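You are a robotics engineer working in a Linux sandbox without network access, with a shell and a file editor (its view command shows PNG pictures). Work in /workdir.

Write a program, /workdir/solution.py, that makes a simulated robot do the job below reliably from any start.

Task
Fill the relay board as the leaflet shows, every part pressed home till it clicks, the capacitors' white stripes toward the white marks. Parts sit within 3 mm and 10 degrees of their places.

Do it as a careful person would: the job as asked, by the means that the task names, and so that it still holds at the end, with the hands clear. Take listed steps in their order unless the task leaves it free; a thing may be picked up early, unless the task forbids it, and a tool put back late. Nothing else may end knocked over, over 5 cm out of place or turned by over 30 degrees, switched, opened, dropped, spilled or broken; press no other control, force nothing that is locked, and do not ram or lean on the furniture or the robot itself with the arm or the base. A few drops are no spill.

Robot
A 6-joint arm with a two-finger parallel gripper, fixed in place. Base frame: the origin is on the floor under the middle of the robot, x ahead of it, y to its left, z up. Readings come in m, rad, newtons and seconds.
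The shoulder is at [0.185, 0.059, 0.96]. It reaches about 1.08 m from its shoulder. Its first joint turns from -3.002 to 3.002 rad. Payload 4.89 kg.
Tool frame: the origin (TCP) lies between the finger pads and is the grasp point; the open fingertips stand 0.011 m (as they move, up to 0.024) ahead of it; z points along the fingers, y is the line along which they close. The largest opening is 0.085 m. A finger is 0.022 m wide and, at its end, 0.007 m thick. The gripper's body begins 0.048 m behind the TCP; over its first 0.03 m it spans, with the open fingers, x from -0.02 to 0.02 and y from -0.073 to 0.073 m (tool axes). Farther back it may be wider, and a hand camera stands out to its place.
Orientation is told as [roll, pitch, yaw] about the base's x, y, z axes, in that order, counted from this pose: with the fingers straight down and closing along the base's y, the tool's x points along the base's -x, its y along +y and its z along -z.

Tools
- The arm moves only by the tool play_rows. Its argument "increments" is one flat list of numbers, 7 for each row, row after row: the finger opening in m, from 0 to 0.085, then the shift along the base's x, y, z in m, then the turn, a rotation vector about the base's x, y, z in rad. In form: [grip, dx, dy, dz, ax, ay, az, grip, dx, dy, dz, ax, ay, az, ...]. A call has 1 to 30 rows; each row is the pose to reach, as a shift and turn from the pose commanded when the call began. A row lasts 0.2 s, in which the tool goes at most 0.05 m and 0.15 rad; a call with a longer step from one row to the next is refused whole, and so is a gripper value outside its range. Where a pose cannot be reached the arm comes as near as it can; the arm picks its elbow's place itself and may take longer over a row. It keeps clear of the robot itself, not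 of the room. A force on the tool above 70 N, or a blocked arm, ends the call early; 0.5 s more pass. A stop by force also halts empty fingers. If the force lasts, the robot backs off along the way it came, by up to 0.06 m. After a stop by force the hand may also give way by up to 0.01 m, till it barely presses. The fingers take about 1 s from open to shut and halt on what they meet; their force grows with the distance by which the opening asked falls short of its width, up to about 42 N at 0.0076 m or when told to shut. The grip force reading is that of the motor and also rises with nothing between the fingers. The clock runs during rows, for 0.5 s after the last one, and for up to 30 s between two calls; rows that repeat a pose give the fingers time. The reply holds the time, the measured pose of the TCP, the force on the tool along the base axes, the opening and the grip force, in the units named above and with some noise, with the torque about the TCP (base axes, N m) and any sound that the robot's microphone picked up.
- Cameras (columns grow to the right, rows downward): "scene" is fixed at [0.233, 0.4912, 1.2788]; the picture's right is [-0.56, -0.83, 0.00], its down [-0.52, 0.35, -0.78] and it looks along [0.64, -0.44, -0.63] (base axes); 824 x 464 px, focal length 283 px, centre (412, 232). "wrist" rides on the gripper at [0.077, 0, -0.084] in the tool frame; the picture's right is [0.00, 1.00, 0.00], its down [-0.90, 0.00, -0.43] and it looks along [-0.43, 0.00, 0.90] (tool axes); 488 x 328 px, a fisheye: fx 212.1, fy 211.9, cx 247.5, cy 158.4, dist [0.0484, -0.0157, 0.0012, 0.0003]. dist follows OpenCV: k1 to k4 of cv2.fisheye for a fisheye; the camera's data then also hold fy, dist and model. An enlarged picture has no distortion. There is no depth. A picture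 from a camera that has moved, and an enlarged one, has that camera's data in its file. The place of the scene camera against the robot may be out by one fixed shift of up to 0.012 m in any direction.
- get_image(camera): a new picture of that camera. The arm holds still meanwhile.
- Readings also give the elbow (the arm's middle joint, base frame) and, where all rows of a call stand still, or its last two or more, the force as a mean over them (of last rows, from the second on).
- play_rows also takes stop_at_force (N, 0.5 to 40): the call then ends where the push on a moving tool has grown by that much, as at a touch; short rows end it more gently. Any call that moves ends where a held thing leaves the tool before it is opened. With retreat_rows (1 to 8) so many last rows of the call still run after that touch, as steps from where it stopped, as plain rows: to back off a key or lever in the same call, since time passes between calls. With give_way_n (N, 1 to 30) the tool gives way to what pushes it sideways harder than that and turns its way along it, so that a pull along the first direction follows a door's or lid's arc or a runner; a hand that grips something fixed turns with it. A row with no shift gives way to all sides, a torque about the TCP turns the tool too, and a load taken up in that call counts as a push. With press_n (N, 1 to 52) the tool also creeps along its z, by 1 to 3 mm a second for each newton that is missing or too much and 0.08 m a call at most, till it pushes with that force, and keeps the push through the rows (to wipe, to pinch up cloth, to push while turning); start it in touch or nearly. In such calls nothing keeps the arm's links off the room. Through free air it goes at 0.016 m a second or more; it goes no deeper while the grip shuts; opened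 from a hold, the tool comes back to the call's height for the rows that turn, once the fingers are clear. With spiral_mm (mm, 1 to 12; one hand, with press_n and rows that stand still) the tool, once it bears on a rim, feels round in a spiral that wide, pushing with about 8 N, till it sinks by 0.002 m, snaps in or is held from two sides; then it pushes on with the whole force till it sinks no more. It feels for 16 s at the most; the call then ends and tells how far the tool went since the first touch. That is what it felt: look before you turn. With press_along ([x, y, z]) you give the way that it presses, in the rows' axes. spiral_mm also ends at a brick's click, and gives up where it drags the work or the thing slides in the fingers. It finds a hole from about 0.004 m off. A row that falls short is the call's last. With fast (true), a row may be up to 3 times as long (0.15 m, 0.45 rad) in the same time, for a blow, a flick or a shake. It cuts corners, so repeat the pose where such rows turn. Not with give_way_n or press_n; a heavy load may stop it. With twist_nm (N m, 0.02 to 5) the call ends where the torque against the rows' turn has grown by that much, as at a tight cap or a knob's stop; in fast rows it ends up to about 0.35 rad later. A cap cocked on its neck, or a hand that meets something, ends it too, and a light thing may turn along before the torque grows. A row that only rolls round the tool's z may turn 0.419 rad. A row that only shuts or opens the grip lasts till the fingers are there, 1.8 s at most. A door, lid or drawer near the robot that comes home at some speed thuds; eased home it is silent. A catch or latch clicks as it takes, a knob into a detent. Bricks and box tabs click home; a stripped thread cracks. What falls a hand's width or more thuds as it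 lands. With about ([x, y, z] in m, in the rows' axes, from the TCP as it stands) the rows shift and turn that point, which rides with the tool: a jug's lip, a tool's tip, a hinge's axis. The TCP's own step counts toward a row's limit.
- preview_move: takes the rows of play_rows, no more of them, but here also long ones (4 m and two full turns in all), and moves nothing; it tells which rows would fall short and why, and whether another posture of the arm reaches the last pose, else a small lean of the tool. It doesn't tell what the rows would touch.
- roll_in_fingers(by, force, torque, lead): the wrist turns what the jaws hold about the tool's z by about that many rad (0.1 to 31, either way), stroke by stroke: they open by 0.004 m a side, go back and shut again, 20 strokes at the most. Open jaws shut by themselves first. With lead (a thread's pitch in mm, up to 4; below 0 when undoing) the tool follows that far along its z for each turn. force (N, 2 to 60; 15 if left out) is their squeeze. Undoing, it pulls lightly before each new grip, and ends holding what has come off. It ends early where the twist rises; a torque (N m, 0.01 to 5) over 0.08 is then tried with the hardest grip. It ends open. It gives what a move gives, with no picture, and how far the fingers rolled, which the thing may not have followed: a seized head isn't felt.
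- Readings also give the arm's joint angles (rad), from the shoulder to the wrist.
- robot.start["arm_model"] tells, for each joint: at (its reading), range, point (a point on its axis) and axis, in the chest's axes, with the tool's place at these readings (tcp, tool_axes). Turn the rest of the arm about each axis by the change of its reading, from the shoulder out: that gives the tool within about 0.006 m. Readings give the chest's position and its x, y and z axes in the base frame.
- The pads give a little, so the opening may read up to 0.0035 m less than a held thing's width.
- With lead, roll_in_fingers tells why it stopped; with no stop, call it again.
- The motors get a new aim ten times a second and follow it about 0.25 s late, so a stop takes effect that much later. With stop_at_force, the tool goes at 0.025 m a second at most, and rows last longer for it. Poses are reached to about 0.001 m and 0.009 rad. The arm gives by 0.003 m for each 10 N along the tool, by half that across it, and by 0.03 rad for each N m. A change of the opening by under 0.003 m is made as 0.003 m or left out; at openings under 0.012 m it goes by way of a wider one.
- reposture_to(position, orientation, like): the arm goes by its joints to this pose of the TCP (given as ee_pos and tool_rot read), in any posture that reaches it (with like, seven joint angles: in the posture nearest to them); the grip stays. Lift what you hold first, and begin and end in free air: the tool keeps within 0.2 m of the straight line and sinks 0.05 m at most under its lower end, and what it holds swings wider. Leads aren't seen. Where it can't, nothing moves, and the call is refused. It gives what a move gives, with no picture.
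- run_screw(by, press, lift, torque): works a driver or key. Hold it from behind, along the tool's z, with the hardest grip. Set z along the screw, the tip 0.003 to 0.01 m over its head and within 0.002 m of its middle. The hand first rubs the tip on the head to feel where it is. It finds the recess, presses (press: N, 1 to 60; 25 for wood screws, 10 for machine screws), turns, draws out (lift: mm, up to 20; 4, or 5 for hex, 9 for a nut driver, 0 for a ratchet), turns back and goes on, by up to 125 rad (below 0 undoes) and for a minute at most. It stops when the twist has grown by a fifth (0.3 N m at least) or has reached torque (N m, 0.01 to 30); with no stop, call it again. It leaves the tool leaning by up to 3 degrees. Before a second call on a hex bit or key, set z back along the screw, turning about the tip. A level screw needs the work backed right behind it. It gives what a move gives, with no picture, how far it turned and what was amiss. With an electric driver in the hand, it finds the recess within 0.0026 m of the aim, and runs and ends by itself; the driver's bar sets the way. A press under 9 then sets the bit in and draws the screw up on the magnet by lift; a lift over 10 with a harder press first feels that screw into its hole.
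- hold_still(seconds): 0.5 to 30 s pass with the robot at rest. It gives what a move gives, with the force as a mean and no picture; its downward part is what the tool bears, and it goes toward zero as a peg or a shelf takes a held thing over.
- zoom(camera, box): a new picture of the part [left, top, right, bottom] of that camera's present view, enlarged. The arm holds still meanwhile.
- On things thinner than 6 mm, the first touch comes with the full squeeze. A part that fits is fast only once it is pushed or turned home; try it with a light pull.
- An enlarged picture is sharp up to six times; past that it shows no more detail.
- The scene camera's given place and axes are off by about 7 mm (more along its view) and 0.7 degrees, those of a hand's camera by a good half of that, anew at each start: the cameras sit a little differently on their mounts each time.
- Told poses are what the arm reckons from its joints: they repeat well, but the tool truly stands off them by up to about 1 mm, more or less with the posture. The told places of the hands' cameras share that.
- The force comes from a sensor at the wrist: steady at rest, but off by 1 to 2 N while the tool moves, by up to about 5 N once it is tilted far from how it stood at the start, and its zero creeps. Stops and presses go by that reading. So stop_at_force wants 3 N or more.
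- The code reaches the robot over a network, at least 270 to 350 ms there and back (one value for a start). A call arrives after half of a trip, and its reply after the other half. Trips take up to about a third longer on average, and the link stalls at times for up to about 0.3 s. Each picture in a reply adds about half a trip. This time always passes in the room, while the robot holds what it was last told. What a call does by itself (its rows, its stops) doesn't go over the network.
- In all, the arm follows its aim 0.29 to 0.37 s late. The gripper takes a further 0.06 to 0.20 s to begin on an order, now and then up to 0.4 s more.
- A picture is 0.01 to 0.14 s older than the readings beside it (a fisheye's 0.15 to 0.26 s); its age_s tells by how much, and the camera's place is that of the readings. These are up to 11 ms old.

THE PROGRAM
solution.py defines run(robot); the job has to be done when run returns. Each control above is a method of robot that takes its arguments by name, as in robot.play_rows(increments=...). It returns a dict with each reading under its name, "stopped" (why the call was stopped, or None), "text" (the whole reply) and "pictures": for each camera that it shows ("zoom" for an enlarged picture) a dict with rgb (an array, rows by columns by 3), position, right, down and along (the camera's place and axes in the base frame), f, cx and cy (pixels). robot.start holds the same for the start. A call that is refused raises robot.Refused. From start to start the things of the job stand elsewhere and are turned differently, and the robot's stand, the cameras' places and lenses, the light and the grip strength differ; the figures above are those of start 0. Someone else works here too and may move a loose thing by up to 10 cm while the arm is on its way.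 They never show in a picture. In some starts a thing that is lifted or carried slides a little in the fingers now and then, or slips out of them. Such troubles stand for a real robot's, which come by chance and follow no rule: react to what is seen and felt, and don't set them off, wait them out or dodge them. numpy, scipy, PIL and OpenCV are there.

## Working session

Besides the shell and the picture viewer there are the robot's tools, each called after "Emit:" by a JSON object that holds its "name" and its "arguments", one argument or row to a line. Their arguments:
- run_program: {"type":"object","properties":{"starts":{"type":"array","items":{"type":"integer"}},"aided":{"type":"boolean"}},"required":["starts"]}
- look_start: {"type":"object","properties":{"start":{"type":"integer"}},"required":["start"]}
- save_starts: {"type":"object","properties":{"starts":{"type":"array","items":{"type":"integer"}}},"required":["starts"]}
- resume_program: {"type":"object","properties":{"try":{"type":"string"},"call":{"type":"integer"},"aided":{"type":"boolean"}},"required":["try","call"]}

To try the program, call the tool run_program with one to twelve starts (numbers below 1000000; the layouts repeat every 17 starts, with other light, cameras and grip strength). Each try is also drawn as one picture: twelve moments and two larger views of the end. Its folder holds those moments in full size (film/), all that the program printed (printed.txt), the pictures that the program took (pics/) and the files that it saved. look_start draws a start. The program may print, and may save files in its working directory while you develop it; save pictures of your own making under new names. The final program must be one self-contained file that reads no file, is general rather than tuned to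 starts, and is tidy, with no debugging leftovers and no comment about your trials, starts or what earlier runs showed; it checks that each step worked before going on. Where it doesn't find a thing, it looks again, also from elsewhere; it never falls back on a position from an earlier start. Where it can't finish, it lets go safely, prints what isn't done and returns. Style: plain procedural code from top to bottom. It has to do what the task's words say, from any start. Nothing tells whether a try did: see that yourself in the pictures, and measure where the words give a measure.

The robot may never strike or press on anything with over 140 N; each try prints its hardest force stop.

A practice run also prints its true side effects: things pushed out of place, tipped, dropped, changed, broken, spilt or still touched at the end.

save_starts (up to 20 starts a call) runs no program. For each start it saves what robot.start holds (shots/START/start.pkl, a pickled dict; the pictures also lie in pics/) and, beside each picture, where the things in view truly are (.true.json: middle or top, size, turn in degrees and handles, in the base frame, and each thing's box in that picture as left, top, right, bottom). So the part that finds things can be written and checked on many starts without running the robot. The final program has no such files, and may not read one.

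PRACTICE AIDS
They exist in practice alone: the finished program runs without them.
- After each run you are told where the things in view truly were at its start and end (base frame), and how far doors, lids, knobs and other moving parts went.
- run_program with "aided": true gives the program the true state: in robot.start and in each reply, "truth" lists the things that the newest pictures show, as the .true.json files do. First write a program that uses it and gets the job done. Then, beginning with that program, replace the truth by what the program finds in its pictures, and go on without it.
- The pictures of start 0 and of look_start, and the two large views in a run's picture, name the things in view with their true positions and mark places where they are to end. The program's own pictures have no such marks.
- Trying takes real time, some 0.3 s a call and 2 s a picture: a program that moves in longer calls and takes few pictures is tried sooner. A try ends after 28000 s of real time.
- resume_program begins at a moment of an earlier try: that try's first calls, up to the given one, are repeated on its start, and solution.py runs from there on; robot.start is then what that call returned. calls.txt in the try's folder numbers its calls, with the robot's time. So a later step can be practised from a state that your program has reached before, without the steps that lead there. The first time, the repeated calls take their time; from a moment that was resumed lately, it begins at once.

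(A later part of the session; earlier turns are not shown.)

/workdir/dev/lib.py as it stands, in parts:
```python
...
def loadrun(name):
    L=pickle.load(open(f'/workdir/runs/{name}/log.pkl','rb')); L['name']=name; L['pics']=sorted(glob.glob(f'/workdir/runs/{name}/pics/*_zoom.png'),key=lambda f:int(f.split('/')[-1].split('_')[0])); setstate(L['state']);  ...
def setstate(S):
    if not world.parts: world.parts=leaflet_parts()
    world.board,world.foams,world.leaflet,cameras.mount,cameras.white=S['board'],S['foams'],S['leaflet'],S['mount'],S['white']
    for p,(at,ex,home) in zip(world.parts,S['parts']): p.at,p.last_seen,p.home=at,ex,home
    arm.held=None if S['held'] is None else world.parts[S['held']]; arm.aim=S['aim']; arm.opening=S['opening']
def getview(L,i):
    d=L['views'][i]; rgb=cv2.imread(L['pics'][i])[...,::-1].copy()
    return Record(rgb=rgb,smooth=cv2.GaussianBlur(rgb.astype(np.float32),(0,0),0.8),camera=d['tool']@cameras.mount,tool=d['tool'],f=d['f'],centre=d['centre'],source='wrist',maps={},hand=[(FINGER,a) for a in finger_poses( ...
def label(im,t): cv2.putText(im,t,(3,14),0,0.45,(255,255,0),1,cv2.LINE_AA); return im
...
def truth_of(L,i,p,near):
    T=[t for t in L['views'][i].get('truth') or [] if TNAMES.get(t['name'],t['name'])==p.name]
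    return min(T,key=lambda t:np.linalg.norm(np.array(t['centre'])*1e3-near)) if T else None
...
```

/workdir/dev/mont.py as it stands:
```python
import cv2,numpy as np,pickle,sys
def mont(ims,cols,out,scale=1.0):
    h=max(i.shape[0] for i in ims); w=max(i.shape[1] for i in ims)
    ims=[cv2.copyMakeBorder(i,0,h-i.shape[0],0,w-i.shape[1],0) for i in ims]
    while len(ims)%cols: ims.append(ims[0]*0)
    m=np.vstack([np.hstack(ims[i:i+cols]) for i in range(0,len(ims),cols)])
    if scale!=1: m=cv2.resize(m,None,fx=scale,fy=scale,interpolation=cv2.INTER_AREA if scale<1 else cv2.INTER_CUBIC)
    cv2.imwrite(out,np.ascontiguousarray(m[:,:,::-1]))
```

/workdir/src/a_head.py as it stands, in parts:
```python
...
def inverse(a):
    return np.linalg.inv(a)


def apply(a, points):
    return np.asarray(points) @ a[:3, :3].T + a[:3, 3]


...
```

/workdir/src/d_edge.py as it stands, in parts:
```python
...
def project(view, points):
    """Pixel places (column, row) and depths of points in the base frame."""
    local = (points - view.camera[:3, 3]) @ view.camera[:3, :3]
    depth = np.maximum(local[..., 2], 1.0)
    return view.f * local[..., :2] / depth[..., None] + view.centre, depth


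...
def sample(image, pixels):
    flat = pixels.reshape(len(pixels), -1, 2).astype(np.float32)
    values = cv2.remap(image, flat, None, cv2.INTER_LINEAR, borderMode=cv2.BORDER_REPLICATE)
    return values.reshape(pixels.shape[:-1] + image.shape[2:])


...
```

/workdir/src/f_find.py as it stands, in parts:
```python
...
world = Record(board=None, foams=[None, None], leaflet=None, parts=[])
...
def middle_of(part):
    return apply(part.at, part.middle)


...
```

```bash
cd /workdir && cat src/j_plan.py src/k_handle.py
```

```text
# ---------------------------------------------------------------- choosing a grip

def pad_face(part, across):
    """For fingers that close along this axis: the part's width, its middle, and the points that a pad may cover."""
    low, high = part.low.copy(), part.high.copy()
    if abs(across[2]) > 0.5:
        lowest = part.form.lows[:, 2] == part.form.low[2]
        low = np.r_[np.minimum(part.form.lows[lowest].min(0)[:2], -3), part.form.low[2]]
        high[:2] = -low[:2]
        first, second = X * high[0], Y * high[1]
    else:
        side = np.cross(across, Z)
        first, second = side * (4 if part.barrel else abs(side) @ high), Z * (high[2] - low[2]) / 2
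    width = 2 * high[0] if part.barrel and abs(across[2]) < 0.5 else abs(across) @ (high - low)
    a, b = np.meshgrid(*(span(-1, 1, 2 / np.linalg.norm(v)) for v in (first, second)))
    return width, (low + high) / 2, a.reshape(-1, 1) * first + b.reshape(-1, 1) * second


def grips(part, at):
    """The ways to hold a part that lies at a pose: tool poses in the part's frame, widths, and merits."""
    up, tools, widths, merits = at[2, :3], [], [], []
    for across in [*(turn(Z * a * DEG) @ X for a in range(0, 360, 15 if part.barrel else 90)), Z, -Z]:
        width, middle, face = pad_face(part, across)
        if abs(across @ up) > 0.55 or width > 70:
            continue
        top = Z if abs(across[2]) < 0.5 else unit(up * (X + Y))
        for lean in range(-180, 180, 15 if up[2] > 0.9 or top is not Z else 5):
            ahead = -turn(across * lean * DEG) @ top
            if ahead @ up > -0.5:
                continue
            side = np.cross(across, ahead)
            x, z = face @ side, face @ ahead
            shift, depth = (a.ravel() for a in np.meshgrid(np.arange(-9, 10, 3), np.arange(5, 31, 1.5) + z.min()))
            covered = (abs(x - shift[:, None]) < 11) & (z < depth[:, None])
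            count = covered.sum(1)
            off_centre = np.linalg.norm((covered @ face)[:, :2], axis=1) / (count + 1)
            good = (count >= 9) & (depth < z.max() + 4)
            poses = np.tile(pose(middle, np.array([side, across, ahead]).T), (good.sum(), 1, 1))
            poses[:, :3, 3] += np.outer(shift, side)[good] + np.outer(depth - fingertip(width), ahead)[good]
            tools.append(poses)
            widths.append(np.full(good.sum(), width))
            merits.append((np.sqrt(np.minimum(count / 60, 1)) - 0.015 * off_centre - 0.004 * abs(shift)
                           - 0.002 * (depth - z.min()) - 0.6 * abs(across @ up) - 0.3 * abs(across[2]))[good])
    return Record(tools=np.vstack(tools), widths=np.concatenate(widths), merits=np.concatenate(merits))


def chosen(choices, index):
    return Record(**{name: values[index] for name, values in vars(choices).items()})


def fit_for_setting(choices):
    """Those grips with which a part can be set into a socket; best where the camera then sees it well."""
    lean = np.arccos(np.clip(-choices.tools[:, 2, 2], -1, 1)) / DEG
    camera_low = choices.tools[:, 2, 0] < -0.1
    cost = np.where(lean < 25, 0.02 * lean, 0.5 + 0.012 * abs(lean - 52) * ~camera_low) + 0.4 * camera_low
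    return chosen(Record(tools=choices.tools, widths=choices.widths, merits=choices.merits - cost),
                  (lean < 56) & (abs(choices.tools[:, 2, 1]) < 0.1))


def fit_for_laying(choices, at):
    """The same grips, best where the hand stands upright."""
    return Record(tools=choices.tools, widths=choices.widths,
                  merits=choices.merits - 0.8 * (choices.tools[:, :3, 2] @ at[2, :3] + 1))


def way_up(tools):
    """The steepest direction in which open fingers can leave what is between them."""
    across = tools[..., :3, 1]
    return unit(Z - across * across[..., 2:])


def can_grip(tools, widths, spare, heights):
    """Whether the hand can come down to these poses with its fingers so much wider, and close them there."""
    free = has_room(tools, widths + spare, heights)
    free[free] = has_room(tools[free], widths[free], heights)
    raised = tools[free]
    raised[:, :3, 3] += 25 * way_up(raised)
    free[free] = has_room(raised, widths[free] + spare, heights)
    return free


def batches(choices):
    """The grips in lots, the best first."""
    order = np.argsort(-choices.merits)
    return (chosen(choices, order[i:i + 250]) for i in range(0, len(order), 250))


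def best_leg(kind, choices, at, goals, heights, spares=(12, 6)):
    """The best grip that has room both where the part lies and at one of the goals; None if none has."""
    for spare in spares:
        for batch in batches(choices):
            batch = chosen(batch, can_grip(at @ batch.tools, batch.widths, spare, heights))
            merits = np.array([np.where(can_grip(goal @ batch.tools, batch.widths, 7, heights), batch.merits
                                        - 0.02 * abs(posture(goal @ batch.tools)[0][:, 3]), -np.inf) for goal in goals])
            if np.isfinite(merits).any():
                goal, best = np.unravel_index(merits.argmax(), merits.shape)
                return Record(kind=kind, grip=batch.tools[best], width=batch.widths[best],
                              opening=batch.widths[best] + spare, goal=goals[goal])
    return None


def socket_goals(part):
    return [world.board @ part.socket @ way for way in part.ways if way[2, 2] > 0]


def pocket_goals(part):
    """The part's poses in the free pockets of the foam blocks."""
    goals = [world.foams[side] @ pose([x, y, 18], turn(Z * a)) for side, x, y in part.pockets for a in (0, np.pi)]
    return [goal for goal in goals if all(np.linalg.norm(middle_of(p) - goal[:3, 3]) > 45
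                                          for p in loose_parts() if p is not part)]


def on_table(point):
    x, y, _ = apply(inverse(world.board), point)
    return abs(x) < 500 and -170 < y < 400


def free_places(near, heights):
    """Free places on the table, clear of its front edge and of the leaflet; the handiest first."""
    places = grid(world.board, np.arange(-440, 441, 20), np.arange(-160, 141, 20), 0).reshape(-1, 3)
    places = places[above(heights[2], places[:, None]) > -1]
    cost = np.linalg.norm(places - near, axis=1) + 0.3 * np.linalg.norm(places - world.board[:3, 3], axis=1)
    result = []
    for place in places[np.argsort(cost)]:
        if all(np.linalg.norm(place - known) > 35 for known in result):
            result.append(place)
    return result[:25]


def onward_grip(part, up, goals, heights):
    """The best grip with which a part that rests on the table with this axis up can be set into one of the goals."""
    level = resting(part, up, 0, world.board[:3, 3])
    choices = fit_for_setting(grips(part, level))
    tips = np.concatenate([carried(f, FINGER_POINTS[0]) for f in finger_poses(level @ choices.tools, choices.widths)], 1)
    for batch in batches(chosen(choices, tips[..., 2].min(1) > world.board[2, 3] + 1.5)):
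        good = np.any([can_grip(goal @ batch.tools, batch.widths, 7, heights) for goal in goals], 0)
        if good.any():
            return chosen(batch, good.argmax())
    return None


def laying_grips(part, heights, yaws):
    """Grips that have room where the part lies. Those that are askew by a yaw turn it into line as they close."""
    for yaw in yaws:
        at = pose(middle_of(part), turn(Z * yaw * DEG)) @ pose(-middle_of(part)) @ part.at
        choices, spares = fit_for_laying(grips(part, at), at), np.array([12, 6]) + 0.5 * abs(yaw)
        for batch in batches(choices):
            batch = chosen(batch, can_grip(at @ batch.tools, batch.widths, spares[1], heights))
            if len(batch.tools):
                yield at, batch, spares


def laying_leg(part, up, onward, heights, yaws):
    """A leg that lays the part on a free place with this axis up, turned so that the onward grip has room."""
    spots = []
    for place in free_places(middle_of(part), heights):
        rests = np.array([resting(part, up, heading * DEG, place) for heading in range(0, 360, 15)])
        good = np.ones(len(rests), bool) if onward is None else can_grip(
            rests @ onward.tools, np.full(len(rests), onward.widths), 16, heights)
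        good &= np.roll(good, 1) & np.roll(good, -1)
        spots += [rests[good][::1 + good.sum() // 8]] if good.any() else []
        if len(spots) == 4:
            break
    for at, batch, spares in laying_grips(part, heights, yaws):
        batch = chosen(batch, batch.tools[:, :3, 2] @ up < -0.55)
        for rests in spots if len(batch.tools) else []:
            leg = best_leg("table", batch, at, rests, heights, spares)
            if leg:
                leg.grip = inverse(part.at) @ at @ leg.grip
                return leg
    return None


def resting_ways(part):
    """Axes that may point up when the part is laid down; those nearest to how it lies now come first."""
    up = part.at[2, :3]
    sides = [turn(Z * a * DEG) @ unit(up * (X + Y) + 1e-3 * X) for a in (0, 50, -50)] if part.barrel else [X, -X, Y, -Y]
    ways = sides if part.pockets else [Z] + sides * (part.name != "fuse cover")
    return sorted((way for way in ways if way @ up > -0.3), key=lambda way: -way @ up)


def touching(point):
    """Tool poses at which the closed fingertips rest on a point, the most upright first."""
    angles = [(heading, lean, spin) for lean in (0, 15, 30, 37, 44, 51) for spin in (0, 180, 90, 270)
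              for heading in range(0, 360, 6 if lean > 15 else 30)]
    tools = np.array([pose(axes=axes @ DOWN) for axes in Rotation.from_euler("ZYZ", angles, degrees=True).as_matrix()])
    tips = carried(tools, corners([-11, -7.5, fingertip(0)], [11, 7.5, fingertip(0)]))
    lowest = tips[..., 2:] < tips[..., 2:].min(1, keepdims=True) + 0.1
    tools[:, :3, 3] = point - (tips * lowest).sum(1) / lowest.sum(1)
    return tools


def top_of(part):
    """The point on a part's upper side that lies above its middle."""
    body = Record(lows=part.low[None], highs=part.high[None], barrels=[part.barrel])
    drop = cast(body, part.middle + 100 * part.at[2:3, :3], -part.at[2, :3]).min()
    return middle_of(part) + (100 - drop) * Z


def dragging_leg(part, heights):
    """A leg that slides the part, under the closed fingertips, to where it can be gripped."""
    choices = grips(part, part.at)
    choices = chosen(choices, np.random.default_rng(0).permutation(len(choices.tools))[:400])
    core, tools = apply(part.at, 0.6 * part.skin + 0.4 * part.middle), touching(top_of(part))
    tools = tools[has_room(tools, 0, heights)]
    for far in (40, 70, 100, 140) if len(tools) else ():
        for heading in sorted(range(-180, 180, 15), key=abs):
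            shifts = np.outer(span(0, far + 15, 8), turn(Z * heading * DEG) @ -world.board[:3, 1])
            if above(heights[0], core + shifts[:, None]).min() < -3.5 or not on_table(middle_of(part) + shifts[-1]):
                continue
            free = np.all([can_grip(shifted(part.at, s) @ choices.tools, choices.widths, 12, heights)
                           for s in shifts[[-1, -4]]], 0)
            passing = free.sum() > 5 and np.all([has_room(pose(s) @ tools, 0, heights) for s in shifts[::2]], 0)
            if np.any(passing):
                return Record(kind="drag", grip=inverse(part.at) @ tools[passing.argmax()], opening=0,
                              goal=shifted(part.at, shifts[-2]))
    return None


def plan(part, heights):
    """The next leg of a part's way: into its socket, into a foam pocket, or to a better place on the table."""
    if part.ways[-1][2, 2] < 0 and part.at[2, 2] < 0:
        part.at = part.at @ part.ways[-1]
    setting, options = fit_for_setting(grips(part, part.at)), []
    for number, up in enumerate(resting_ways(part)):
        for kind, goals in (("socket", socket_goals(part)), ("pocket", pocket_goals(part))):
            leg = best_leg(kind, setting, part.at, goals, heights) if goals and number == 0 else None
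            onward = onward_grip(part, up, goals, heights) if goals and not leg else None
            if onward:
                options.append((up, onward))
                leg = laying_leg(part, up, onward, heights, (0,))
            if leg:
                return leg
    legs = (laying_leg(part, up, onward, heights, (8, -8, 16, -16, 28, -28)) for up, onward in options[:2])
    return next(filter(None, legs), None) or dragging_leg(part, heights)
# ---------------------------------------------------------------- picking up and setting down

def clear_heights():
    return height_map([*things(but=arm.held), air(40)])


def between_pads(hold, part):
    """The pose in the tool's frame that closing pads give to a part: centred, and square to them."""
    across = hold[1, :3]
    if part.barrel and abs(across[2]) < 0.5:
        true = unit(across * (X + Y))
    else:
        true = np.sign(across) * (abs(across) == abs(across).max())
    middle = pad_face(part, true)[1]
    squared = pose(axes=hold[:3, :3] @ turn(np.cross(true, across)))
    return shifted(squared, apply(hold, middle) * (X + Z) - apply(squared, middle))


def way_out(part, heights):
    """The shortest level shift after which nothing is above the held part."""
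    shifts = np.array([far * slanted(a * DEG, np.pi / 2) for far in (0, 4, 8, 12, 17, 23) for a in range(0, 360, 15)])
    free = above(heights[0], apply(part.at, part.skin) + shifts[:, None]) > -3
    free &= has_room(np.array([shifted(arm.aim, s + 1.5 * Z) for s in shifts]), arm.width, heights)
    return shifts[free.argmax()]


def come_over(part, leg):
    """Bring the fingers over a part and see that it still lies there. Gives the pose to go down to."""
    arm.opening = leg.opening
    travel(shifted(part.at @ leg.grip, 45 * way_up(part.at @ leg.grip)), clear_heights(), rest=3)
    view = picture(middle_of(part), part.form.radius + 18)
    others = in_the_way(things(but=part), middle_of(part), part.form.radius + 5, [view])
    seen = refine(part.form, part.at, [view], (2.1, 1.4, 1, 0.7), np.diag([3.0] * 3 + [3000] * 3), others)
    score = judge(part.form, seen, [view], others)
    note("before grip", score, twist_between(part.at, seen) * [1, 1, 1, 57, 57, 57], at=seen)  #DBG
    if score < 0.35 and leg.opening > 0:
        raise Trouble("it is no longer where it was")
    part.at = seen if leg.opening > 0 else part.at
    return part.at @ leg.grip


def let_go(opening):
    """Open the fingers, and draw them off upward."""
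    if arm.held:
        arm.held.at, arm.held = arm.tool @ arm.hold, None
    if opening != arm.opening:
        set_fingers(opening)
    move(shifted(arm.aim, 40 * way_up(arm.aim)), 15, 0)


def pick_up(part, leg, heights):
    target = come_over(part, leg)
    if feel(target, 5, start=shifted(target, 38 * way_up(target))):
        note("touched", arm.tool[2, 3] - target[2, 3], arm.force)  #DBG
        if distance(arm.aim, target) > 3:
            let_go(leg.opening)
            raise Trouble("a finger came down on something")
        move(shifted(arm.aim, way_up(target)))
    set_fingers(0)
    note("gripped", leg.width, arm.width, arm.force, twist_between(target, arm.tool) * [1, 1, 1, 57, 57, 57])  #DBG
    if not -4.5 < arm.width - leg.width < 2.5:
        let_go(leg.opening)
        raise Trouble("the fingers didn't close on it")
    arm.held, arm.hold, arm.taken_at = part, between_pads(inverse(arm.tool) @ part.at, part), arm.tool
    out = way_out(part, heights)
    if out.any():
        note("way out", out)  #DBG
        feel(shifted(arm.aim, out + 0.5 * Z), 8)


def put_down(tool):
    """Lower the held part from above this tool pose until it rests, and let it go."""
    travel(shifted(tool, 10 * Z), clear_heights())
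    feel(shifted(tool, -4 * Z), 4, 3)
    note("laid", arm.tool[2, 3] - tool[2, 3], arm.force)  #DBG
    let_go(arm.width + 8)


def drag(part, leg):
    """Slide a part over the table under the closed fingertips."""
    target = come_over(part, leg)
    touched = feel(shifted(target, -6 * Z), 4, 3, shifted(target, 38 * Z))
    note("drag touch", touched, arm.tool[2, 3] - target[2, 3], arm.force)  #DBG
    if touched and distance(arm.aim, target) < 7:
        start = shifted(arm.aim, -1.2 * Z)
        feel(shifted(start, (leg.goal - part.at)[:3, 3]), 20, 5, start)
        note("dragged", (arm.tool - start)[:3, 3], arm.force)  #DBG
        part.at = shifted(part.at, (arm.tool - start)[:3, 3] * (X + Y))
    move(shifted(arm.aim, 40 * Z), 15, 0)


# ---------------------------------------------------------------- setting a part in

def hold_give(view):
    """Stiffness of a held part against leaving its pose: it can slide and turn between the pads."""
    across = np.outer(arm.hold[1, :3], arm.hold[1, :3])
    tight = 3e4 * (np.eye(3) - across) + 50 * across
    if arm.held.barrel:
        tight[2], tight[:, 2], tight[2, 2] = 0, 0, 50
    sight = unit(apply(inverse(arm.tool @ arm.hold), view.camera[:3, 3]) - arm.held.middle)
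    return np.block([[0.3 * np.eye(3) + 2 * across + 30 * np.outer(sight, sight), 0 * across], [0 * across, tight]])


def check_hold():
    """Look at the held part; it may have slid or turned between the pads."""
    part, pads = arm.held, (fingertip(arm.width) - 8) * Z
    view = picture(apply(arm.tool @ arm.hold, part.middle), part.form.radius + 10)
    fits = []
    for changes in ([(0, 0), (0, -6), (0, 6)], [(x, a) for x in (-5, 0, 5) for a in (-22, -12, 0, 12, 22)]):
        for x, a in changes:
            at = arm.tool @ pose(pads + x * X, turn(Y * a * DEG)) @ pose(-pads) @ arm.hold
            at = refine(part.form, at, [view], (2.5, 1.6, 1, 0.6, 0.4), hold_give(view))
            fits.append((judge(part.form, at, [view], reach=0.6), at))
        score, best = max(fits, key=lambda fit: fit[0])
        if score > 0.55:
            break
    if part.barrel and len(part.ways) == 1:
        for roll in range(30, 360, 30):
            at = refine(part.form, best @ pose(axes=turn(Z * roll * DEG)), [view], (2.5, 1.6, 1, 0.6, 0.4), hold_give(view))
            fits.append((judge(part.form, at, [view], reach=0.6) - 0.03, at))
        score, best = max(fits, key=lambda fit: fit[0])
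    hold = inverse(arm.tool) @ best
    note("hold", np.array([f[0] for f in fits]), twist_between(arm.hold, hold) * [1, 1, 1, 57, 57, 57], at=best)  #DBG
    if score < 0.25:
        set_fingers(0)
        raise Trouble("it doesn't sit in the fingers as it should")
    arm.hold = hold


def check_host(form, at, goal):
    """Fit the board or a foam block to a view taken from close above a goal on it."""
    view = picture(goal[:3, 3], 75)
    others = [*((p.coarse, p.at) for p in world.parts if p.at is not None and p is not arm.held
                and distance(p.at, arm.tool) < 200), (arm.held.coarse, arm.tool @ arm.hold)]
    seen = refine(form, at, [view], (2, 1.4, 1, 0.7, 0.5), np.diag([0.5] * 3 + [3e5, 3e5, 2e4]), others)
    note("host", edge_support(form, seen, [view], others, 0.6)[0], twist_between(at, seen) * [1, 1, 1, 1000, 1000, 1000], at=seen)  #DBG
    return seen


def gap_to(goal):
    """How far the held part stands above its goal."""
    return (arm.tool @ arm.hold)[2, 3] - goal[2, 3]


def line_up(part, leg, offset):
    """Bring the held part over its goal and look at both. Gives the goal as seen, and the tool's pose there."""
    form, host = (BOARD, world.board) if leg.kind == "socket" else next(
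        (FOAMS[side], world.foams[side]) for side, _, _ in part.pockets)
    hover = shifted(leg.goal, (part.depth + 8) * Z) @ inverse(arm.hold)
    if distance(arm.aim, hover) < 30 and angle(arm.aim, hover) < 0.3:
        move(hover, 10, 3)
    else:
        travel(hover, clear_heights(), rest=3)
    check_hold()
    goal = check_host(form, host, leg.goal) @ inverse(host) @ leg.goal
    tool = goal @ pose([*offset, 0]) @ inverse(arm.hold)
    if not has_room(shifted(tool, 2 * Z)[None], arm.width, height_map(things(but=part)))[0]:
        raise Trouble("as it sits in the fingers there is no room to set it in")
    return goal, tool


def set_in(part, leg):
    """Push the held part into its socket till it clicks, or into a pocket of the foam, and let it go."""
    clicks, first_force = arm.clicks, 16 if leg.kind == "socket" else 6
    for offset in ((0, 0), (0, 0), (0, 0.8), (0, -0.8), (0.8, 0), (-0.8, 0)):
        goal, tool = line_up(part, leg, offset)
        feel(shifted(tool, (-7 if leg.kind == "socket" else -2) * Z), first_force, 2.5, shifted(tool, (part.depth + 3) * Z))
        note("pushed", apply(inverse(goal), (arm.tool @ arm.hold)[:3, 3]), arm.force, arm.clicks - clicks)  #DBG
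        if leg.kind == "socket" and arm.clicks == clicks and gap_to(goal) < part.depth - 2:
            feel(shifted(arm.aim, -(gap_to(goal) + 14) * Z), 35, 2)
            note("pushed hard", apply(inverse(goal), (arm.tool @ arm.hold)[:3, 3]), arm.force, arm.clicks - clicks)  #DBG
        if arm.clicks > clicks or leg.kind == "pocket" and gap_to(goal) < part.depth / 2:
            let_go(arm.width + 8)
            part.at, part.home = goal, leg.kind == "socket"
            return
        move(shifted(tool, (part.depth + 4) * Z), 4, 0)
    raise Trouble("it didn't go in")
```

```bash
cd /workdir && cat src/l_main.py dev/dbg.py dev/build.sh dev/only.py dev/lib.py
```

```text
# ---------------------------------------------------------------- the job

def survey():
    views = find_board()
    for side in (0, 1):
        find_foam(side, views)
    for _ in range(2):
        find_parts([part for part in world.parts if part.at is None], views)


def fit_part(part):
    """Take a part from where it lies to its socket, by as many legs as that needs."""
    if part.at is None:
        search(part)
    leg = None
    for _ in range(5):
        if leg is None or leg.kind != "pocket":
            examine(part)
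        heights = height_map(things(but=part))
        leg = plan(part, heights)
        if leg is None:
            raise Trouble("there is no room for a grip")
        note("LEG", part.name, leg.kind, np.arccos(-leg.grip[2, 2]) / DEG, leg.grip[2, 0] < -0.1, leg.opening - getattr(leg, "width", 0))  #DBG
        if leg.kind == "drag":
            drag(part, leg)
            continue
        pick_up(part, leg, heights)
        if leg.kind == "table":
            put_down(leg.goal @ inverse(arm.hold))
        else:
            set_in(part, leg)
        if part.home:
            return


def put_back():
    """Lay what is still in the fingers where it came from."""
    try:
        if arm.held:
            put_down(arm.taken_at)
    except Trouble:
        feel(shifted(arm.aim, -120 * Z), 4)
        let_go(arm.width + 8)


def run(robot):
    arm.robot = robot
    take(robot.start)
    arm.aim, arm.shoulder = arm.tool, 1000 * np.array(robot.start["chest position"]) + 60 * X
    world.parts = leaflet_parts()
    survey()
    for part in world.parts:
        for _ in range(3):
            try:
                fit_part(part)
                break
            except Trouble as trouble:
                note("TROUBLE", part.name, trouble, at=None)  #DBG
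                put_back()
    travel(waiting_pose(), clear_heights())
    print("not done:", [part.name for part in world.parts if not part.home])


# ---- development only
import pickle as _pk, time as _tm, traceback as _tb
np.set_printoptions(precision=2, suppress=True, linewidth=200, floatmode='fixed')
_D = Record(calls=0, t=0, log=[], views=[], file=None, t0=0)
def note(*a, **k):
    txt = ' '.join(f'{x:.2f}' if isinstance(x, (float, np.floating)) else str(x).replace('  ', ' ').replace('  ', ' ').replace('[ ', '[') for x in a)
    _D.file.write(f'{_D.calls} {txt}\n'); _D.file.flush()
    if k or a[0] == 'LEG':
        _D.log.append(dict(k, txt=txt, call=_D.calls, nviews=len(_D.views), hold=arm.hold, tool=arm.tool, state=_state()))
def _state():
    return dict(board=world.board, foams=list(world.foams), leaflet=world.leaflet, mount=cameras.mount, white=dict(cameras.white), aim=arm.aim, opening=arm.opening,
                held=next((i for i, p in enumerate(world.parts) if p is arm.held), None), parts=[(p.at, p.last_seen, p.home) for p in world.parts])
_KNOWN = {'stopped','text','t','ee_pos','tool_rot','wrist_force','wrist_torque','gripper_width','finger_force','joint angles','elbow','pictures','truth','chest position','chest axes','arm_model','mean force',"joints allow a turn about the tool's z of"}
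class _Robot:
    def __init__(s, r): s.r = r; s.start = r.start; s.Refused = r.Refused
    def __getattr__(s, name):
        def call(**k):
            _D.calls += 1; r = getattr(s.r, name)(**k); _D.last = f"{r.get('t', 0) - _D.t:.1f}s {r.get('stopped')} " + str({a: b for a, b in r.items() if a not in _KNOWN}); _D.t = r.get('t', _D.t); _D.joints = r.get('joint angles'); _D.truth = r.get('truth')
            if r.get('heard'): note('heard', r['heard'])
            if r.get('stopped') and 'as much as was asked' not in r['stopped']: note('stopped', r['stopped'][:150])
            return r
        return call
_D.cpu, _D.real, _has_room = 330, 2400, has_room
def has_room(*a, **k):
    if _tm.process_time() > _D.cpu or _tm.time() - _D.t0 > _D.real: raise RuntimeError('watchdog')
    return _has_room(*a, **k)
_picture, _run = picture, run
def picture(point, radius):
    v = _picture(point, radius); _D.views.append(dict(call=_D.calls, tool=v.tool, f=v.f, centre=v.centre, width=arm.width, truth=_D.truth)); return v
def run(robot):
    _D.file = open('log.txt', 'w'); _D.t0 = _tm.time(); c0 = _tm.process_time()
    try: _run(_Robot(robot))
    except Exception: print(_tb.format_exc()[-700:])
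    finally:
        _pk.dump(dict(log=_D.log, views=_D.views, state=_state()), open('log.pkl', 'wb'))
        import resource; print(f'sim {_D.t:.0f}s real {_tm.time()-_D.t0:.0f}s cpu {_tm.process_time()-c0:.0f}s calls {_D.calls} mem {resource.getrusage(0).ru_maxrss//1024}')
#!/bin/bash
# build.sh dbg | final
cd /workdir
if [ "$1" = final ]; then cat src/*.py | grep -v '#DBG' > solution.py; else cat src/*.py dev/dbg.py $2 > solution.py; fi
python3 -m py_compile solution.py && rm -rf __pycache__ && wc -l solution.py
_fit_part = fit_part
def fit_part(part):
    import os
    k = int(''.join(c for c in os.getcwd().split('start')[-1] if c.isdigit()) or 0) if 'start' in os.getcwd() else int(abs(world.board[1, 3]) * 7) 
    i = next(i for i, p in enumerate(world.parts) if p is part)
    if i in ((0, 4, 10, 13, 15), (1, 5, 11, 12, 16), (2, 9, 14, 17))[k % 3]: _fit_part(part)
import sys,glob,pickle,time,json; sys.path.insert(0,'/workdir/dev')
from mont import mont
for _f in sorted(glob.glob('/workdir/src/*.py')): exec(compile(open(_f).read(),_f,'exec'),globals())
np.set_printoptions(precision=2,suppress=True,linewidth=170)
def oldview(p,cal=np.zeros(6)):
    cam=pose(np.array(p['position'])*1e3,Rotation.from_matrix(np.array([p['right'],p['down'],p['along']]).T).as_matrix())
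    tool=pose(np.array(p['ee_pos'])*1e3,Rotation.from_euler('xyz',p['tool_rot']).as_matrix()@np.diag([-1.,1,-1]))
    return Record(rgb=p['rgb'],smooth=cv2.GaussianBlur(p['rgb'].astype(np.float32),(0,0),0.8),told=cam,camera=nudged(cam,cal),f=p['f'],centre=np.array([p['cx'],p['cy']])-0.5,hand=[],tool=tool,opening=p['grip']*1e3,tag=p['tag'])
CAL0=np.array([-3.77,-0.16,4.88,-8.89e-3,8.14e-3,0.68e-3])
def draw(view,things,crop=None,size=None,gain=True):
    im=view.rgb.astype(np.float32); k=1; o=np.zeros(2)
    if crop is not None:
        c,d=project(view,np.array(crop[0],float)); h=crop[1]*view.f/d; k=size/(2*h); o=c-h
        im=cv2.warpAffine(im,np.array([[k,0,-o[0]*k],[0,k,-o[1]*k]]),(size,size),flags=cv2.INTER_CUBIC)
    if gain: im=im*min(3,230/max(np.percentile(im,98),1))
    im=np.ascontiguousarray(np.clip(im,0,255).astype(np.uint8))
    for form,at in things:
        i,P,_,_,_=seen_edges(form,apply(inverse(at),view.camera[:3,3]))
        for u in (project(view,apply(at,P))[0]-o)*k: cv2.circle(im,(int(u[0]*16),int(u[1]*16)),12,(0,255,255),-1,cv2.LINE_AA,4)
    return im
def measure(make,x0,insts,reaches=(2,1.5,1,0.7,0.5,0.4,0.4),freeviews=0.1,fixpose=False,step=1.5):
    """insts: list of [pose,views]; fits dims + poses + small per-view camera corrections"""
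    names=list(x0); x=np.array([x0[n] for n in names],float)
    for reach in reaches:
        form=shape(make(**dict(zip(names,x))),step); Fs=[]
        for j in range(len(x)):
            for e in (1e-4,-1e-4):
                y=x.copy(); y[j]+=e; g=shape(make(**dict(zip(names,y))),step)
                if len(g.edges)==len(form.edges): break
            Fs.append((g.edges-form.edges)/e)
        nv=sum(len(i[1]) for i in insts); n=len(x)+6*len(insts)+6*nv; R=[];E=[];W=[]; c=len(x)+6*len(insts); pull=np.zeros(n); cs=[]
        for ii,(at,views) in enumerate(insts):
            for v in views:
                if not hasattr(v,'cam0'): v.cam0=v.camera.copy()
                pull[c:c+6]=twist_between(v.camera,v.cam0); cs.append((v,c))
                m=match_edges(form,at,v,reach)
                if m:
                    i,_,_,out,_=seen_edges(form,apply(inverse(at),v.camera[:3,3])); out=out[np.searchsorted(i,m.index)]
                    nl=m.normal@at[:3,:3]; r=np.zeros((len(nl),n))
                    for j,F in enumerate(Fs): r[:,j]=((F[m.index,:3]+F[m.index,12:13]*out)*nl).sum(1)
                    r[:,len(x)+6*ii:len(x)+6*ii+6]=np.c_[nl,np.cross(m.local,nl)]
                    nc=m.normal@v.camera[:3,:3]; pc=apply(inverse(v.camera),m.world)
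                    r[:,c:c+6]=-np.c_[nc,np.cross(pc,nc)]
                    R.append(r);E.append(m.error);W.append(m.weight)
                c+=6
        R=np.vstack(R);E=np.concatenate(E);W=np.concatenate(W)
        K=np.diag(np.r_[np.full(len(x),0.3),np.tile([1e-2]*3+[1]*3,len(insts))*(1e9 if fixpose else 1),np.tile(np.r_[[1]*3,[2e5]*3]*(0.5/freeviews)**2,nv)])
        s=solve(R,E,W,0.5*reach,K,pull); x+=s[:len(x)]
        for ii in range(len(insts)): insts[ii][0]=nudged(insts[ii][0],s[len(x)+6*ii:len(x)+6*ii+6])
        for v,c in cs: v.camera=nudged(v.camera,s[c:c+6])
    print(' '.join(f'{a}={b:.2f}' for a,b in zip(names,x)),'| med',np.median(abs(E[W>.3])).round(3))
    return dict(zip(names,x)),shape(make(**dict(zip(names,x))),step)
def mkview(p,err=np.eye(4),source='wrist'):
    v=oldview(p); v.camera=v.told@err; v.maps={}; v.source=source
    if source=='wrist': v.hand=[(shape(fingers(v.opening),99),v.tool)]
    return v
def startview(s):
    p=dict(pickle.load(open(f'/workdir/shots/{s}/start.pkl','rb'))['pictures']['scene'],ee_pos=[0,0,0],tool_rot=[0,0,0],grip=0,tag='scene'); return mkview(p,source='scene')
def tiles(s,tags=('tile','first')): return [mkview(p) for p in pickle.load(open(glob.glob(f'/workdir/runs/00[67]_start{s}/log.pkl')[0],'rb')) if p['tag'] in tags and p['rgb'].shape[0]==488]
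def unslim(d,err):
    v=Record(**d); v.smooth=cv2.GaussianBlur(v.rgb.astype(np.float32),(0,0),0.8); v.camera=v.told@err; v.maps={}; return v
def rundir(s): return f'/workdir/runs/{"009" if s<8 else "010"}_start{s}'
def survey(s):
    L=pickle.load(open(rundir(s)+'/log.pkl','rb')); cameras.white=L['white']; cameras.error=L['error']; cameras.mount=L['mount']
    world.board=L['board']; world.leaflet=L['leaflet']; world.foams=[None,None]; world.parts=leaflet_parts()
    return [unslim(d,L['error']) for d in L['V']],[unslim(d,L['error']) for d in L['C']]
arm.shoulder=np.array([60,0,960.])
def unslim2(d):
    v=Record(**d); v.smooth=cv2.GaussianBlur(v.rgb.astype(np.float32),(0,0),0.8); v.camera=v.tool@cameras.mount; v.maps={}; return v
def closeups(s):
    L=pickle.load(open(sorted(glob.glob(f'/workdir/runs/011_start{s}/log.pkl'))[-1],'rb')); cameras.white=L['white']; cameras.mount=L['mount']
    world.board=L['board']; world.leaflet=L['leaflet']; world.foams=L['foams']; world.parts=leaflet_parts()
    for p,(at,sc,lead,vs),first in zip(world.parts,L['parts'],L['first']): p.at,p.score,p.lead,p.raw,p.first=at,sc,lead,vs,first
    return L
def note(*a,**k): pass
def loadrun(name):
    L=pickle.load(open(f'/workdir/runs/{name}/log.pkl','rb')); L['name']=name; L['pics']=sorted(glob.glob(f'/workdir/runs/{name}/pics/*_zoom.png'),key=lambda f:int(f.split('/')[-1].split('_')[0])); setstate(L['state']); return L
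def setstate(S):
    if not world.parts: world.parts=leaflet_parts()
    world.board,world.foams,world.leaflet,cameras.mount,cameras.white=S['board'],S['foams'],S['leaflet'],S['mount'],S['white']
    for p,(at,ex,home) in zip(world.parts,S['parts']): p.at,p.last_seen,p.home=at,ex,home
    arm.held=None if S['held'] is None else world.parts[S['held']]; arm.aim=S['aim']; arm.opening=S['opening']
def getview(L,i):
    d=L['views'][i]; rgb=cv2.imread(L['pics'][i])[...,::-1].copy()
    return Record(rgb=rgb,smooth=cv2.GaussianBlur(rgb.astype(np.float32),(0,0),0.8),camera=d['tool']@cameras.mount,tool=d['tool'],f=d['f'],centre=d['centre'],source='wrist',maps={},hand=[(FINGER,a) for a in finger_poses(d['tool'],d['width'])],width=d['width'])
def label(im,t): cv2.putText(im,t,(3,14),0,0.45,(255,255,0),1,cv2.LINE_AA); return im
TNAMES={'clear fuse cover':'fuse cover','gold heat sink':'heat sink','purple capacitor':'capacitor','cream timer module':'timer','two-way terminal plug':'2-way plug','three-way terminal plug':'3-way plug','four-way terminal plug':'4-way plug','small red knob':'red knob','small white knob':'white knob'}
def truth_of(L,i,p,near):
    T=[t for t in L['views'][i].get('truth') or [] if TNAMES.get(t['name'],t['name'])==p.name]
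    return min(T,key=lambda t:np.linalg.norm(np.array(t['centre'])*1e3-near)) if T else None
def holds(run,starts=(0,1,2,3,5,6,9,16)):
    for s in starts:
        L=loadrun(f'{run}_start{s}'); first=False
        for e in L['log']:
            if e['txt'].startswith('LEG'): first=True; leg=e['txt']
            if e['txt'].startswith('hold'):
                setstate(e['state']); e['first'],e['leg'],e['s']=first,leg,s; first=False; yield L,e,arm.held
```

```bash
cd /workdir && export OMP_NUM_THREADS=1 OPENBLAS_NUM_THREADS=1; cat dev/ins.py dev/t22.py dev/t24.py; python3 dev/ins.py 014 capacitor | cut -c1-200; python3 dev/ins.py 014 sink | cut -c1-200
```

```text
# ins.py RUN [name filter] -> one line per socket/pocket leg
import sys,re,glob,collections
rows=collections.defaultdict(list)
for d in sorted(glob.glob(f'/workdir/runs/{sys.argv[1]}_start*')):
    s=d.split('start')[-1]; cur=None
    for l in open(d+'/log.txt'):
        w=l.split(); num=lambda t:[float(x) for x in re.findall(r'-?\d+\.?\d*',t)]
        if w[1]=='LEG':
            kind=w[-4]; name=' '.join(w[2:-4]); cur=None
            if kind in('socket','pocket'): cur=[f"{s}:{w[0]} {kind[0]}{float(w[-3]):.0f}{'c' if w[-2]=='True' else ''}"]; rows[name.split()[-1]].append(cur)
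        elif cur is None: continue
        elif w[1]=='hold':
            g=re.findall(r'\[(.*?)\]',l); sc=max(num(g[0])); t=num(g[1]); cur.append(f"h{sc:.1f}/{sum(x*x for x in t[:3])**.5:.1f}/{sum(x*x for x in t[3:])**.5:.0f}")
        elif w[1]=='pushed':
            g=re.findall(r'\[(.*?)\]',l); cur.append(('H' if w[2]=='hard' else 'p')+f"{num(g[0])[2]:.0f}"+('*' if w[-1]!='0' else ''))
        elif w[1]=='TROUBLE': cur.append('T:'+' '.join(w[-3:])); cur=None
for k,v in rows.items():
    if len(sys.argv)>2 and k not in sys.argv[2:]: continue
    ok=[r for r in v if len(r)<=4 and r[-1].endswith('*') or len(r)==3 and r[0].split()[1][0]=='p' and r[-1][0]=='p']
    print(f'## {k}: {len(ok)}/{len(v)} first try; hard {sum(r[-1][0]=="H" for r in ok)}')
    for r in v:
        if r not in ok: print('  ',' '.join(r))
from lib import *
import re
np.set_printoptions(precision=1,floatmode='fixed',sign=' ')
last=None
for L,e,p in holds(sys.argv[1]):
    if p.name.split()[-1] not in sys.argv[2:] or 'pocket' in e['leg']: continue
    t=truth_of(L,e['nviews']-1,p,e['at'][:3,3]); h=next((x for x in L['log'] if x['call']==e['call']+1 and x['txt'].startswith('host')),None)
    if not t or not h or angle(e['at'],e['tool']@e['hold'])>0.15: continue
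    B=pose([round(world.board[0,3]/50)*50,round((world.board[1,3]-30)/50)*50+30,740],turn(-90*DEG*Z))
    res=[l for l in open(f"runs/{L['name']}/log.txt") if l.startswith(f"{e['call']+2} pushed")]
    if not res: continue
    ep=apply(e['at'],p.form.middle)-np.array(t['centre'])*1e3; eg=apply(h['at'],p.socket[:3,3])-apply(B,p.socket[:3,3]); e0=apply(world.board,p.socket[:3,3])-apply(B,p.socket[:3,3])
    z=e['tool'][:3,2]*[1,1,0]; z=unit(z); rel=ep-eg
    print(f"{e['s']}:{e['call']:3d} x={p.socket[0,3]:.0f}",e['leg'].split()[-3][:4],'part',ep,'goal',eg,'nominal',e0,'rel along/side',np.array([rel@z,rel@np.cross(Z,z)]),'ahead',z[:2],'tilt',t['tilt'],'gap',re.findall(r'\[(.*?)\]',res[0])[0].split()[-1][:3])
from lib import *
ims=[]
for s,flip in ((0,0),(1,0),(6,0),(2,1),(3,1),(9,1),(16,1)):
    L=loadrun(f'014_start{s}'); h=next(e for e in L['log'] if e['txt'].startswith('LEG heat sink socket')); e=[e for e in L['log'] if e['call']<=h['call'] and e['txt'].startswith('examine heat')][-1]
    setstate(h['state']); p=world.parts[9]; n=int(e['txt'].split()[-3])
    for i in range(e['nviews']-n,e['nviews'])[:2]:
        v=getview(L,i); top=(apply(inverse(p.at),v.camera[:3,3])[2]>15)!=bool(flip)
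        ims.append(label(draw(v,[],(middle_of(p),26),260),f'{s} '+('TOP' if top else 'BOTTOM')))
mont(ims,5,'v/a.png')
## capacitor: 5/26 first try; hard 0
   0:307 s50 h0.9/0.3/16 p7 h0.9/0.2/6 p7 h0.9/0.1/15 p7 h0.9/0.3/140 T:set it in
   0:340 s50 h0.9/0.1/127 T:set it in
   0:358 s50 h0.9/1.8/126 T:set it in
   0:375 s55 h1.0/0.5/117 T:set it in
   0:396 s55 h0.9/0.1/119 T:set it in
   0:417 s55 h0.8/0.3/1 p7 h0.9/1.3/2 p7 h0.9/0.1/0 p1*
   16:406 s50 h0.9/0.2/2 p6 h1.0/0.1/0 p-2*
   2:425 s50 h1.0/0.1/63 p6 h1.0/0.1/1 p7 h1.0/0.0/1 p7 h1.0/0.5/1 p6 h1.0/0.3/2 p6 h1.0/0.1/0 p6 T:didn't go in
   2:470 s50 h1.0/0.1/2 p6 h1.0/0.4/61 p6 h1.1/0.1/1 p6 h1.0/0.0/62 p6 h1.0/0.0/0 p6 h1.1/0.2/0 p6 T:didn't go in
   2:516 s50 h1.1/0.1/1 p6 h1.1/0.0/0 p6 h1.1/0.0/0 p6 h1.1/0.1/0 p6 h1.1/0.0/1 p6 h1.1/0.0/0 p6 T:didn't go in
   3:390 s55 T:where it was
   3:411 s50 h0.9/1.5/158 T:set it in
   3:445 s55 h1.0/0.4/0 p6 h1.0/0.2/3 p-0*
   5:282 s55 h0.9/0.4/126 T:set it in
   5:307 s50 h1.0/0.3/152 T:set it in
   5:332 s55 h1.0/0.1/152 T:set it in
   6:331 s50 h1.0/0.6/62 p6 h1.0/0.0/0 p6 h1.0/0.2/36 p6 h1.0/0.1/0 p6 h1.0/0.1/117 p10 T:arm fell short
   9:408 s55 h1.0/0.5/120 T:set it in
   9:427 s55 h0.9/0.6/120 T:set it in
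   9:450 s50 h0.9/0.8/1 p7 h0.9/0.2/0 p7 h0.9/0.2/0 p6 h1.0/0.1/0 p7 h0.9/0.0/0 p7 h1.0/0.0/0 p6 T:didn't go in
   9:511 s55 h1.2/0.9/2 p7 h1.2/1.1/3 p0*
## sink: 5/17 first try; hard 0
   16:323 s50 h0.6/0.5/0 p0 H-2 h0.5/0.5/2 p-2 H-3 h0.4/0.3/2 p-3 H-3 h0.3/3.1/5 p6 H-3 h0.7/0.4/1 p20 h0.7/0.0/0 p-0 H-1 T:didn't go in
   16:376 s50 T:of the fingers
   2:325 s55 h0.8/0.2/0 p1 H-7 h0.3/3.9/17 T:set it in
   2:349 s55 h0.8/0.0/0 p1 H-6 h0.5/4.3/2 p-2 H-4 h0.5/3.8/18 T:set it in
   2:380 s55 h0.5/6.5/1 p25 h0.6/0.4/4 p5 H-2 h1.1/3.6/1 T:set it in
   3:242 s50 h0.7/0.1/0 p1 H-4 h0.4/3.4/5 p7 H-5 h0.7/4.5/1 p19 h0.6/0.6/1 p19 h0.7/0.6/0 p20 h0.8/0.9/1 p0 H0 T:didn't go in
   3:292 s50 h0.6/0.5/1 p2 H-4 h0.4/3.7/5 p6 H-5 h0.4/5.2/4 p20 h0.7/1.1/2 p20 h0.7/0.5/1 p19 h0.7/0.6/2 p-0 H-0 T:didn't go in
   3:344 s50 h0.7/0.2/0 p1 H-4 h0.4/3.5/7 p10 H-5 h0.4/5.2/4 p20 h0.7/1.2/2 p20 h0.8/0.7/1 p20 h0.9/0.8/1 T:set it in
   5:213 s50 h0.7/0.3/0 p0 H-4 h0.5/1.0/2 p-3 H-9 h0.2/1.6/1 T:as it should
   9:262 s55 h0.8/0.4/0 p1 H-0 h0.7/0.3/1 p-0 H-1 h0.7/0.3/2 p-1 H-2 h0.5/0.6/3 p18 h0.6/1.5/3 p-1 H-2 h0.5/1.0/1 p18 T:didn't go in
   9:311 s55 h0.8/0.3/0 p1 H0 h0.8/0.3/1 p0 H-1 h0.7/0.3/2 p-1 H-2 h0.6/0.4/2 p-1 H-2 h0.6/1.4/1 p-2 H-3 h0.5/0.9/1 p18 T:didn't go in
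   9:361 s55 h0.8/0.5/0 p1 H-1 h0.7/4.3/0 p-0 H-1 h0.7/0.3/1 p19 h0.6/0.1/0 p18 h0.6/0.5/1 p19 h0.7/0.2/0 p19 T:didn't go in
```

```bash
cd /workdir && export OMP_NUM_THREADS=1 OPENBLAS_NUM_THREADS=1; cat > dev/t25.py <<'E'
from lib import *
ims=[]
for s,flip in ((1,0),(6,0),(3,1),(16,1)):
    L=loadrun(f'014_start{s}'); h=next(e for e in L['log'] if e['txt'].startswith('LEG heat sink socket')); e=[e for e in L['log'] if e['call']<=h['call'] and e['txt'].startswith('examine heat')][-1]
    setstate(h['state']); p=world.parts[9]; n=int(e['txt'].split()[-3])
    for i in range(e['nviews']-n,e['nviews'])[:2]:
        v=getview(L,i); up=apply(inverse(p.at),v.camera[:3,3])[2]>15; top=up!=bool(flip)
        # rectify the end face
        z=30 if up else 0; g=np.stack([*np.meshgrid(np.linspace(-14,14,330),np.linspace(-14,14,330)),np.full((330,330),z)],-1)
        im=sample(v.rgb.astype(np.float32),project(v,apply(p.at,g))[0]); im=(255*(im/np.percentile(im,80)*0.7).clip(0,1)**0.7).astype(np.uint8)
        ims.append(label(np.ascontiguousarray(im),f'{s} '+('TOP' if top else 'BOTTOM')))
        t=truth_of(L,i,p,middle_of(p)); print(s,top,{k:v for k,v in t.items() if k not in('box','name')})
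mont(ims,4,'v/a.png')
E
python3 dev/t25.py
```

```text
1 False {'centre': [0.761, -0.267, 0.751], 'size': [0.022, 0.025, 0.03], 'yaw': 152.0, 'tilt': 90, 'foot_top_z': [0.74, 0.762]}
1 True {'centre': [0.761, -0.267, 0.751], 'size': [0.022, 0.025, 0.03], 'yaw': 152.0, 'tilt': 90, 'foot_top_z': [0.74, 0.762]}
6 True {'centre': [0.55, -0.07, 0.751], 'size': [0.022, 0.025, 0.03], 'yaw': -27.0, 'tilt': 90, 'foot_top_z': [0.74, 0.762]}
6 False {'centre': [0.55, -0.07, 0.751], 'size': [0.022, 0.025, 0.03], 'yaw': -27.0, 'tilt': 90, 'foot_top_z': [0.74, 0.762]}
3 False {'centre': [0.611, -0.513, 0.751], 'size': [0.022, 0.025, 0.03], 'yaw': 1.0, 'tilt': 90, 'foot_top_z': [0.74, 0.762]}
3 True {'centre': [0.611, -0.513, 0.751], 'size': [0.022, 0.025, 0.03], 'yaw': 1.0, 'tilt': 90, 'foot_top_z': [0.74, 0.762]}
16 False {'centre': [0.531, -0.368, 0.751], 'size': [0.022, 0.025, 0.03], 'yaw': 13.0, 'tilt': 90, 'foot_top_z': [0.74, 0.762]}
16 True {'centre': [0.531, -0.368, 0.751], 'size': [0.022, 0.025, 0.03], 'yaw': 13.0, 'tilt': 90, 'foot_top_z': [0.74, 0.762]}
```

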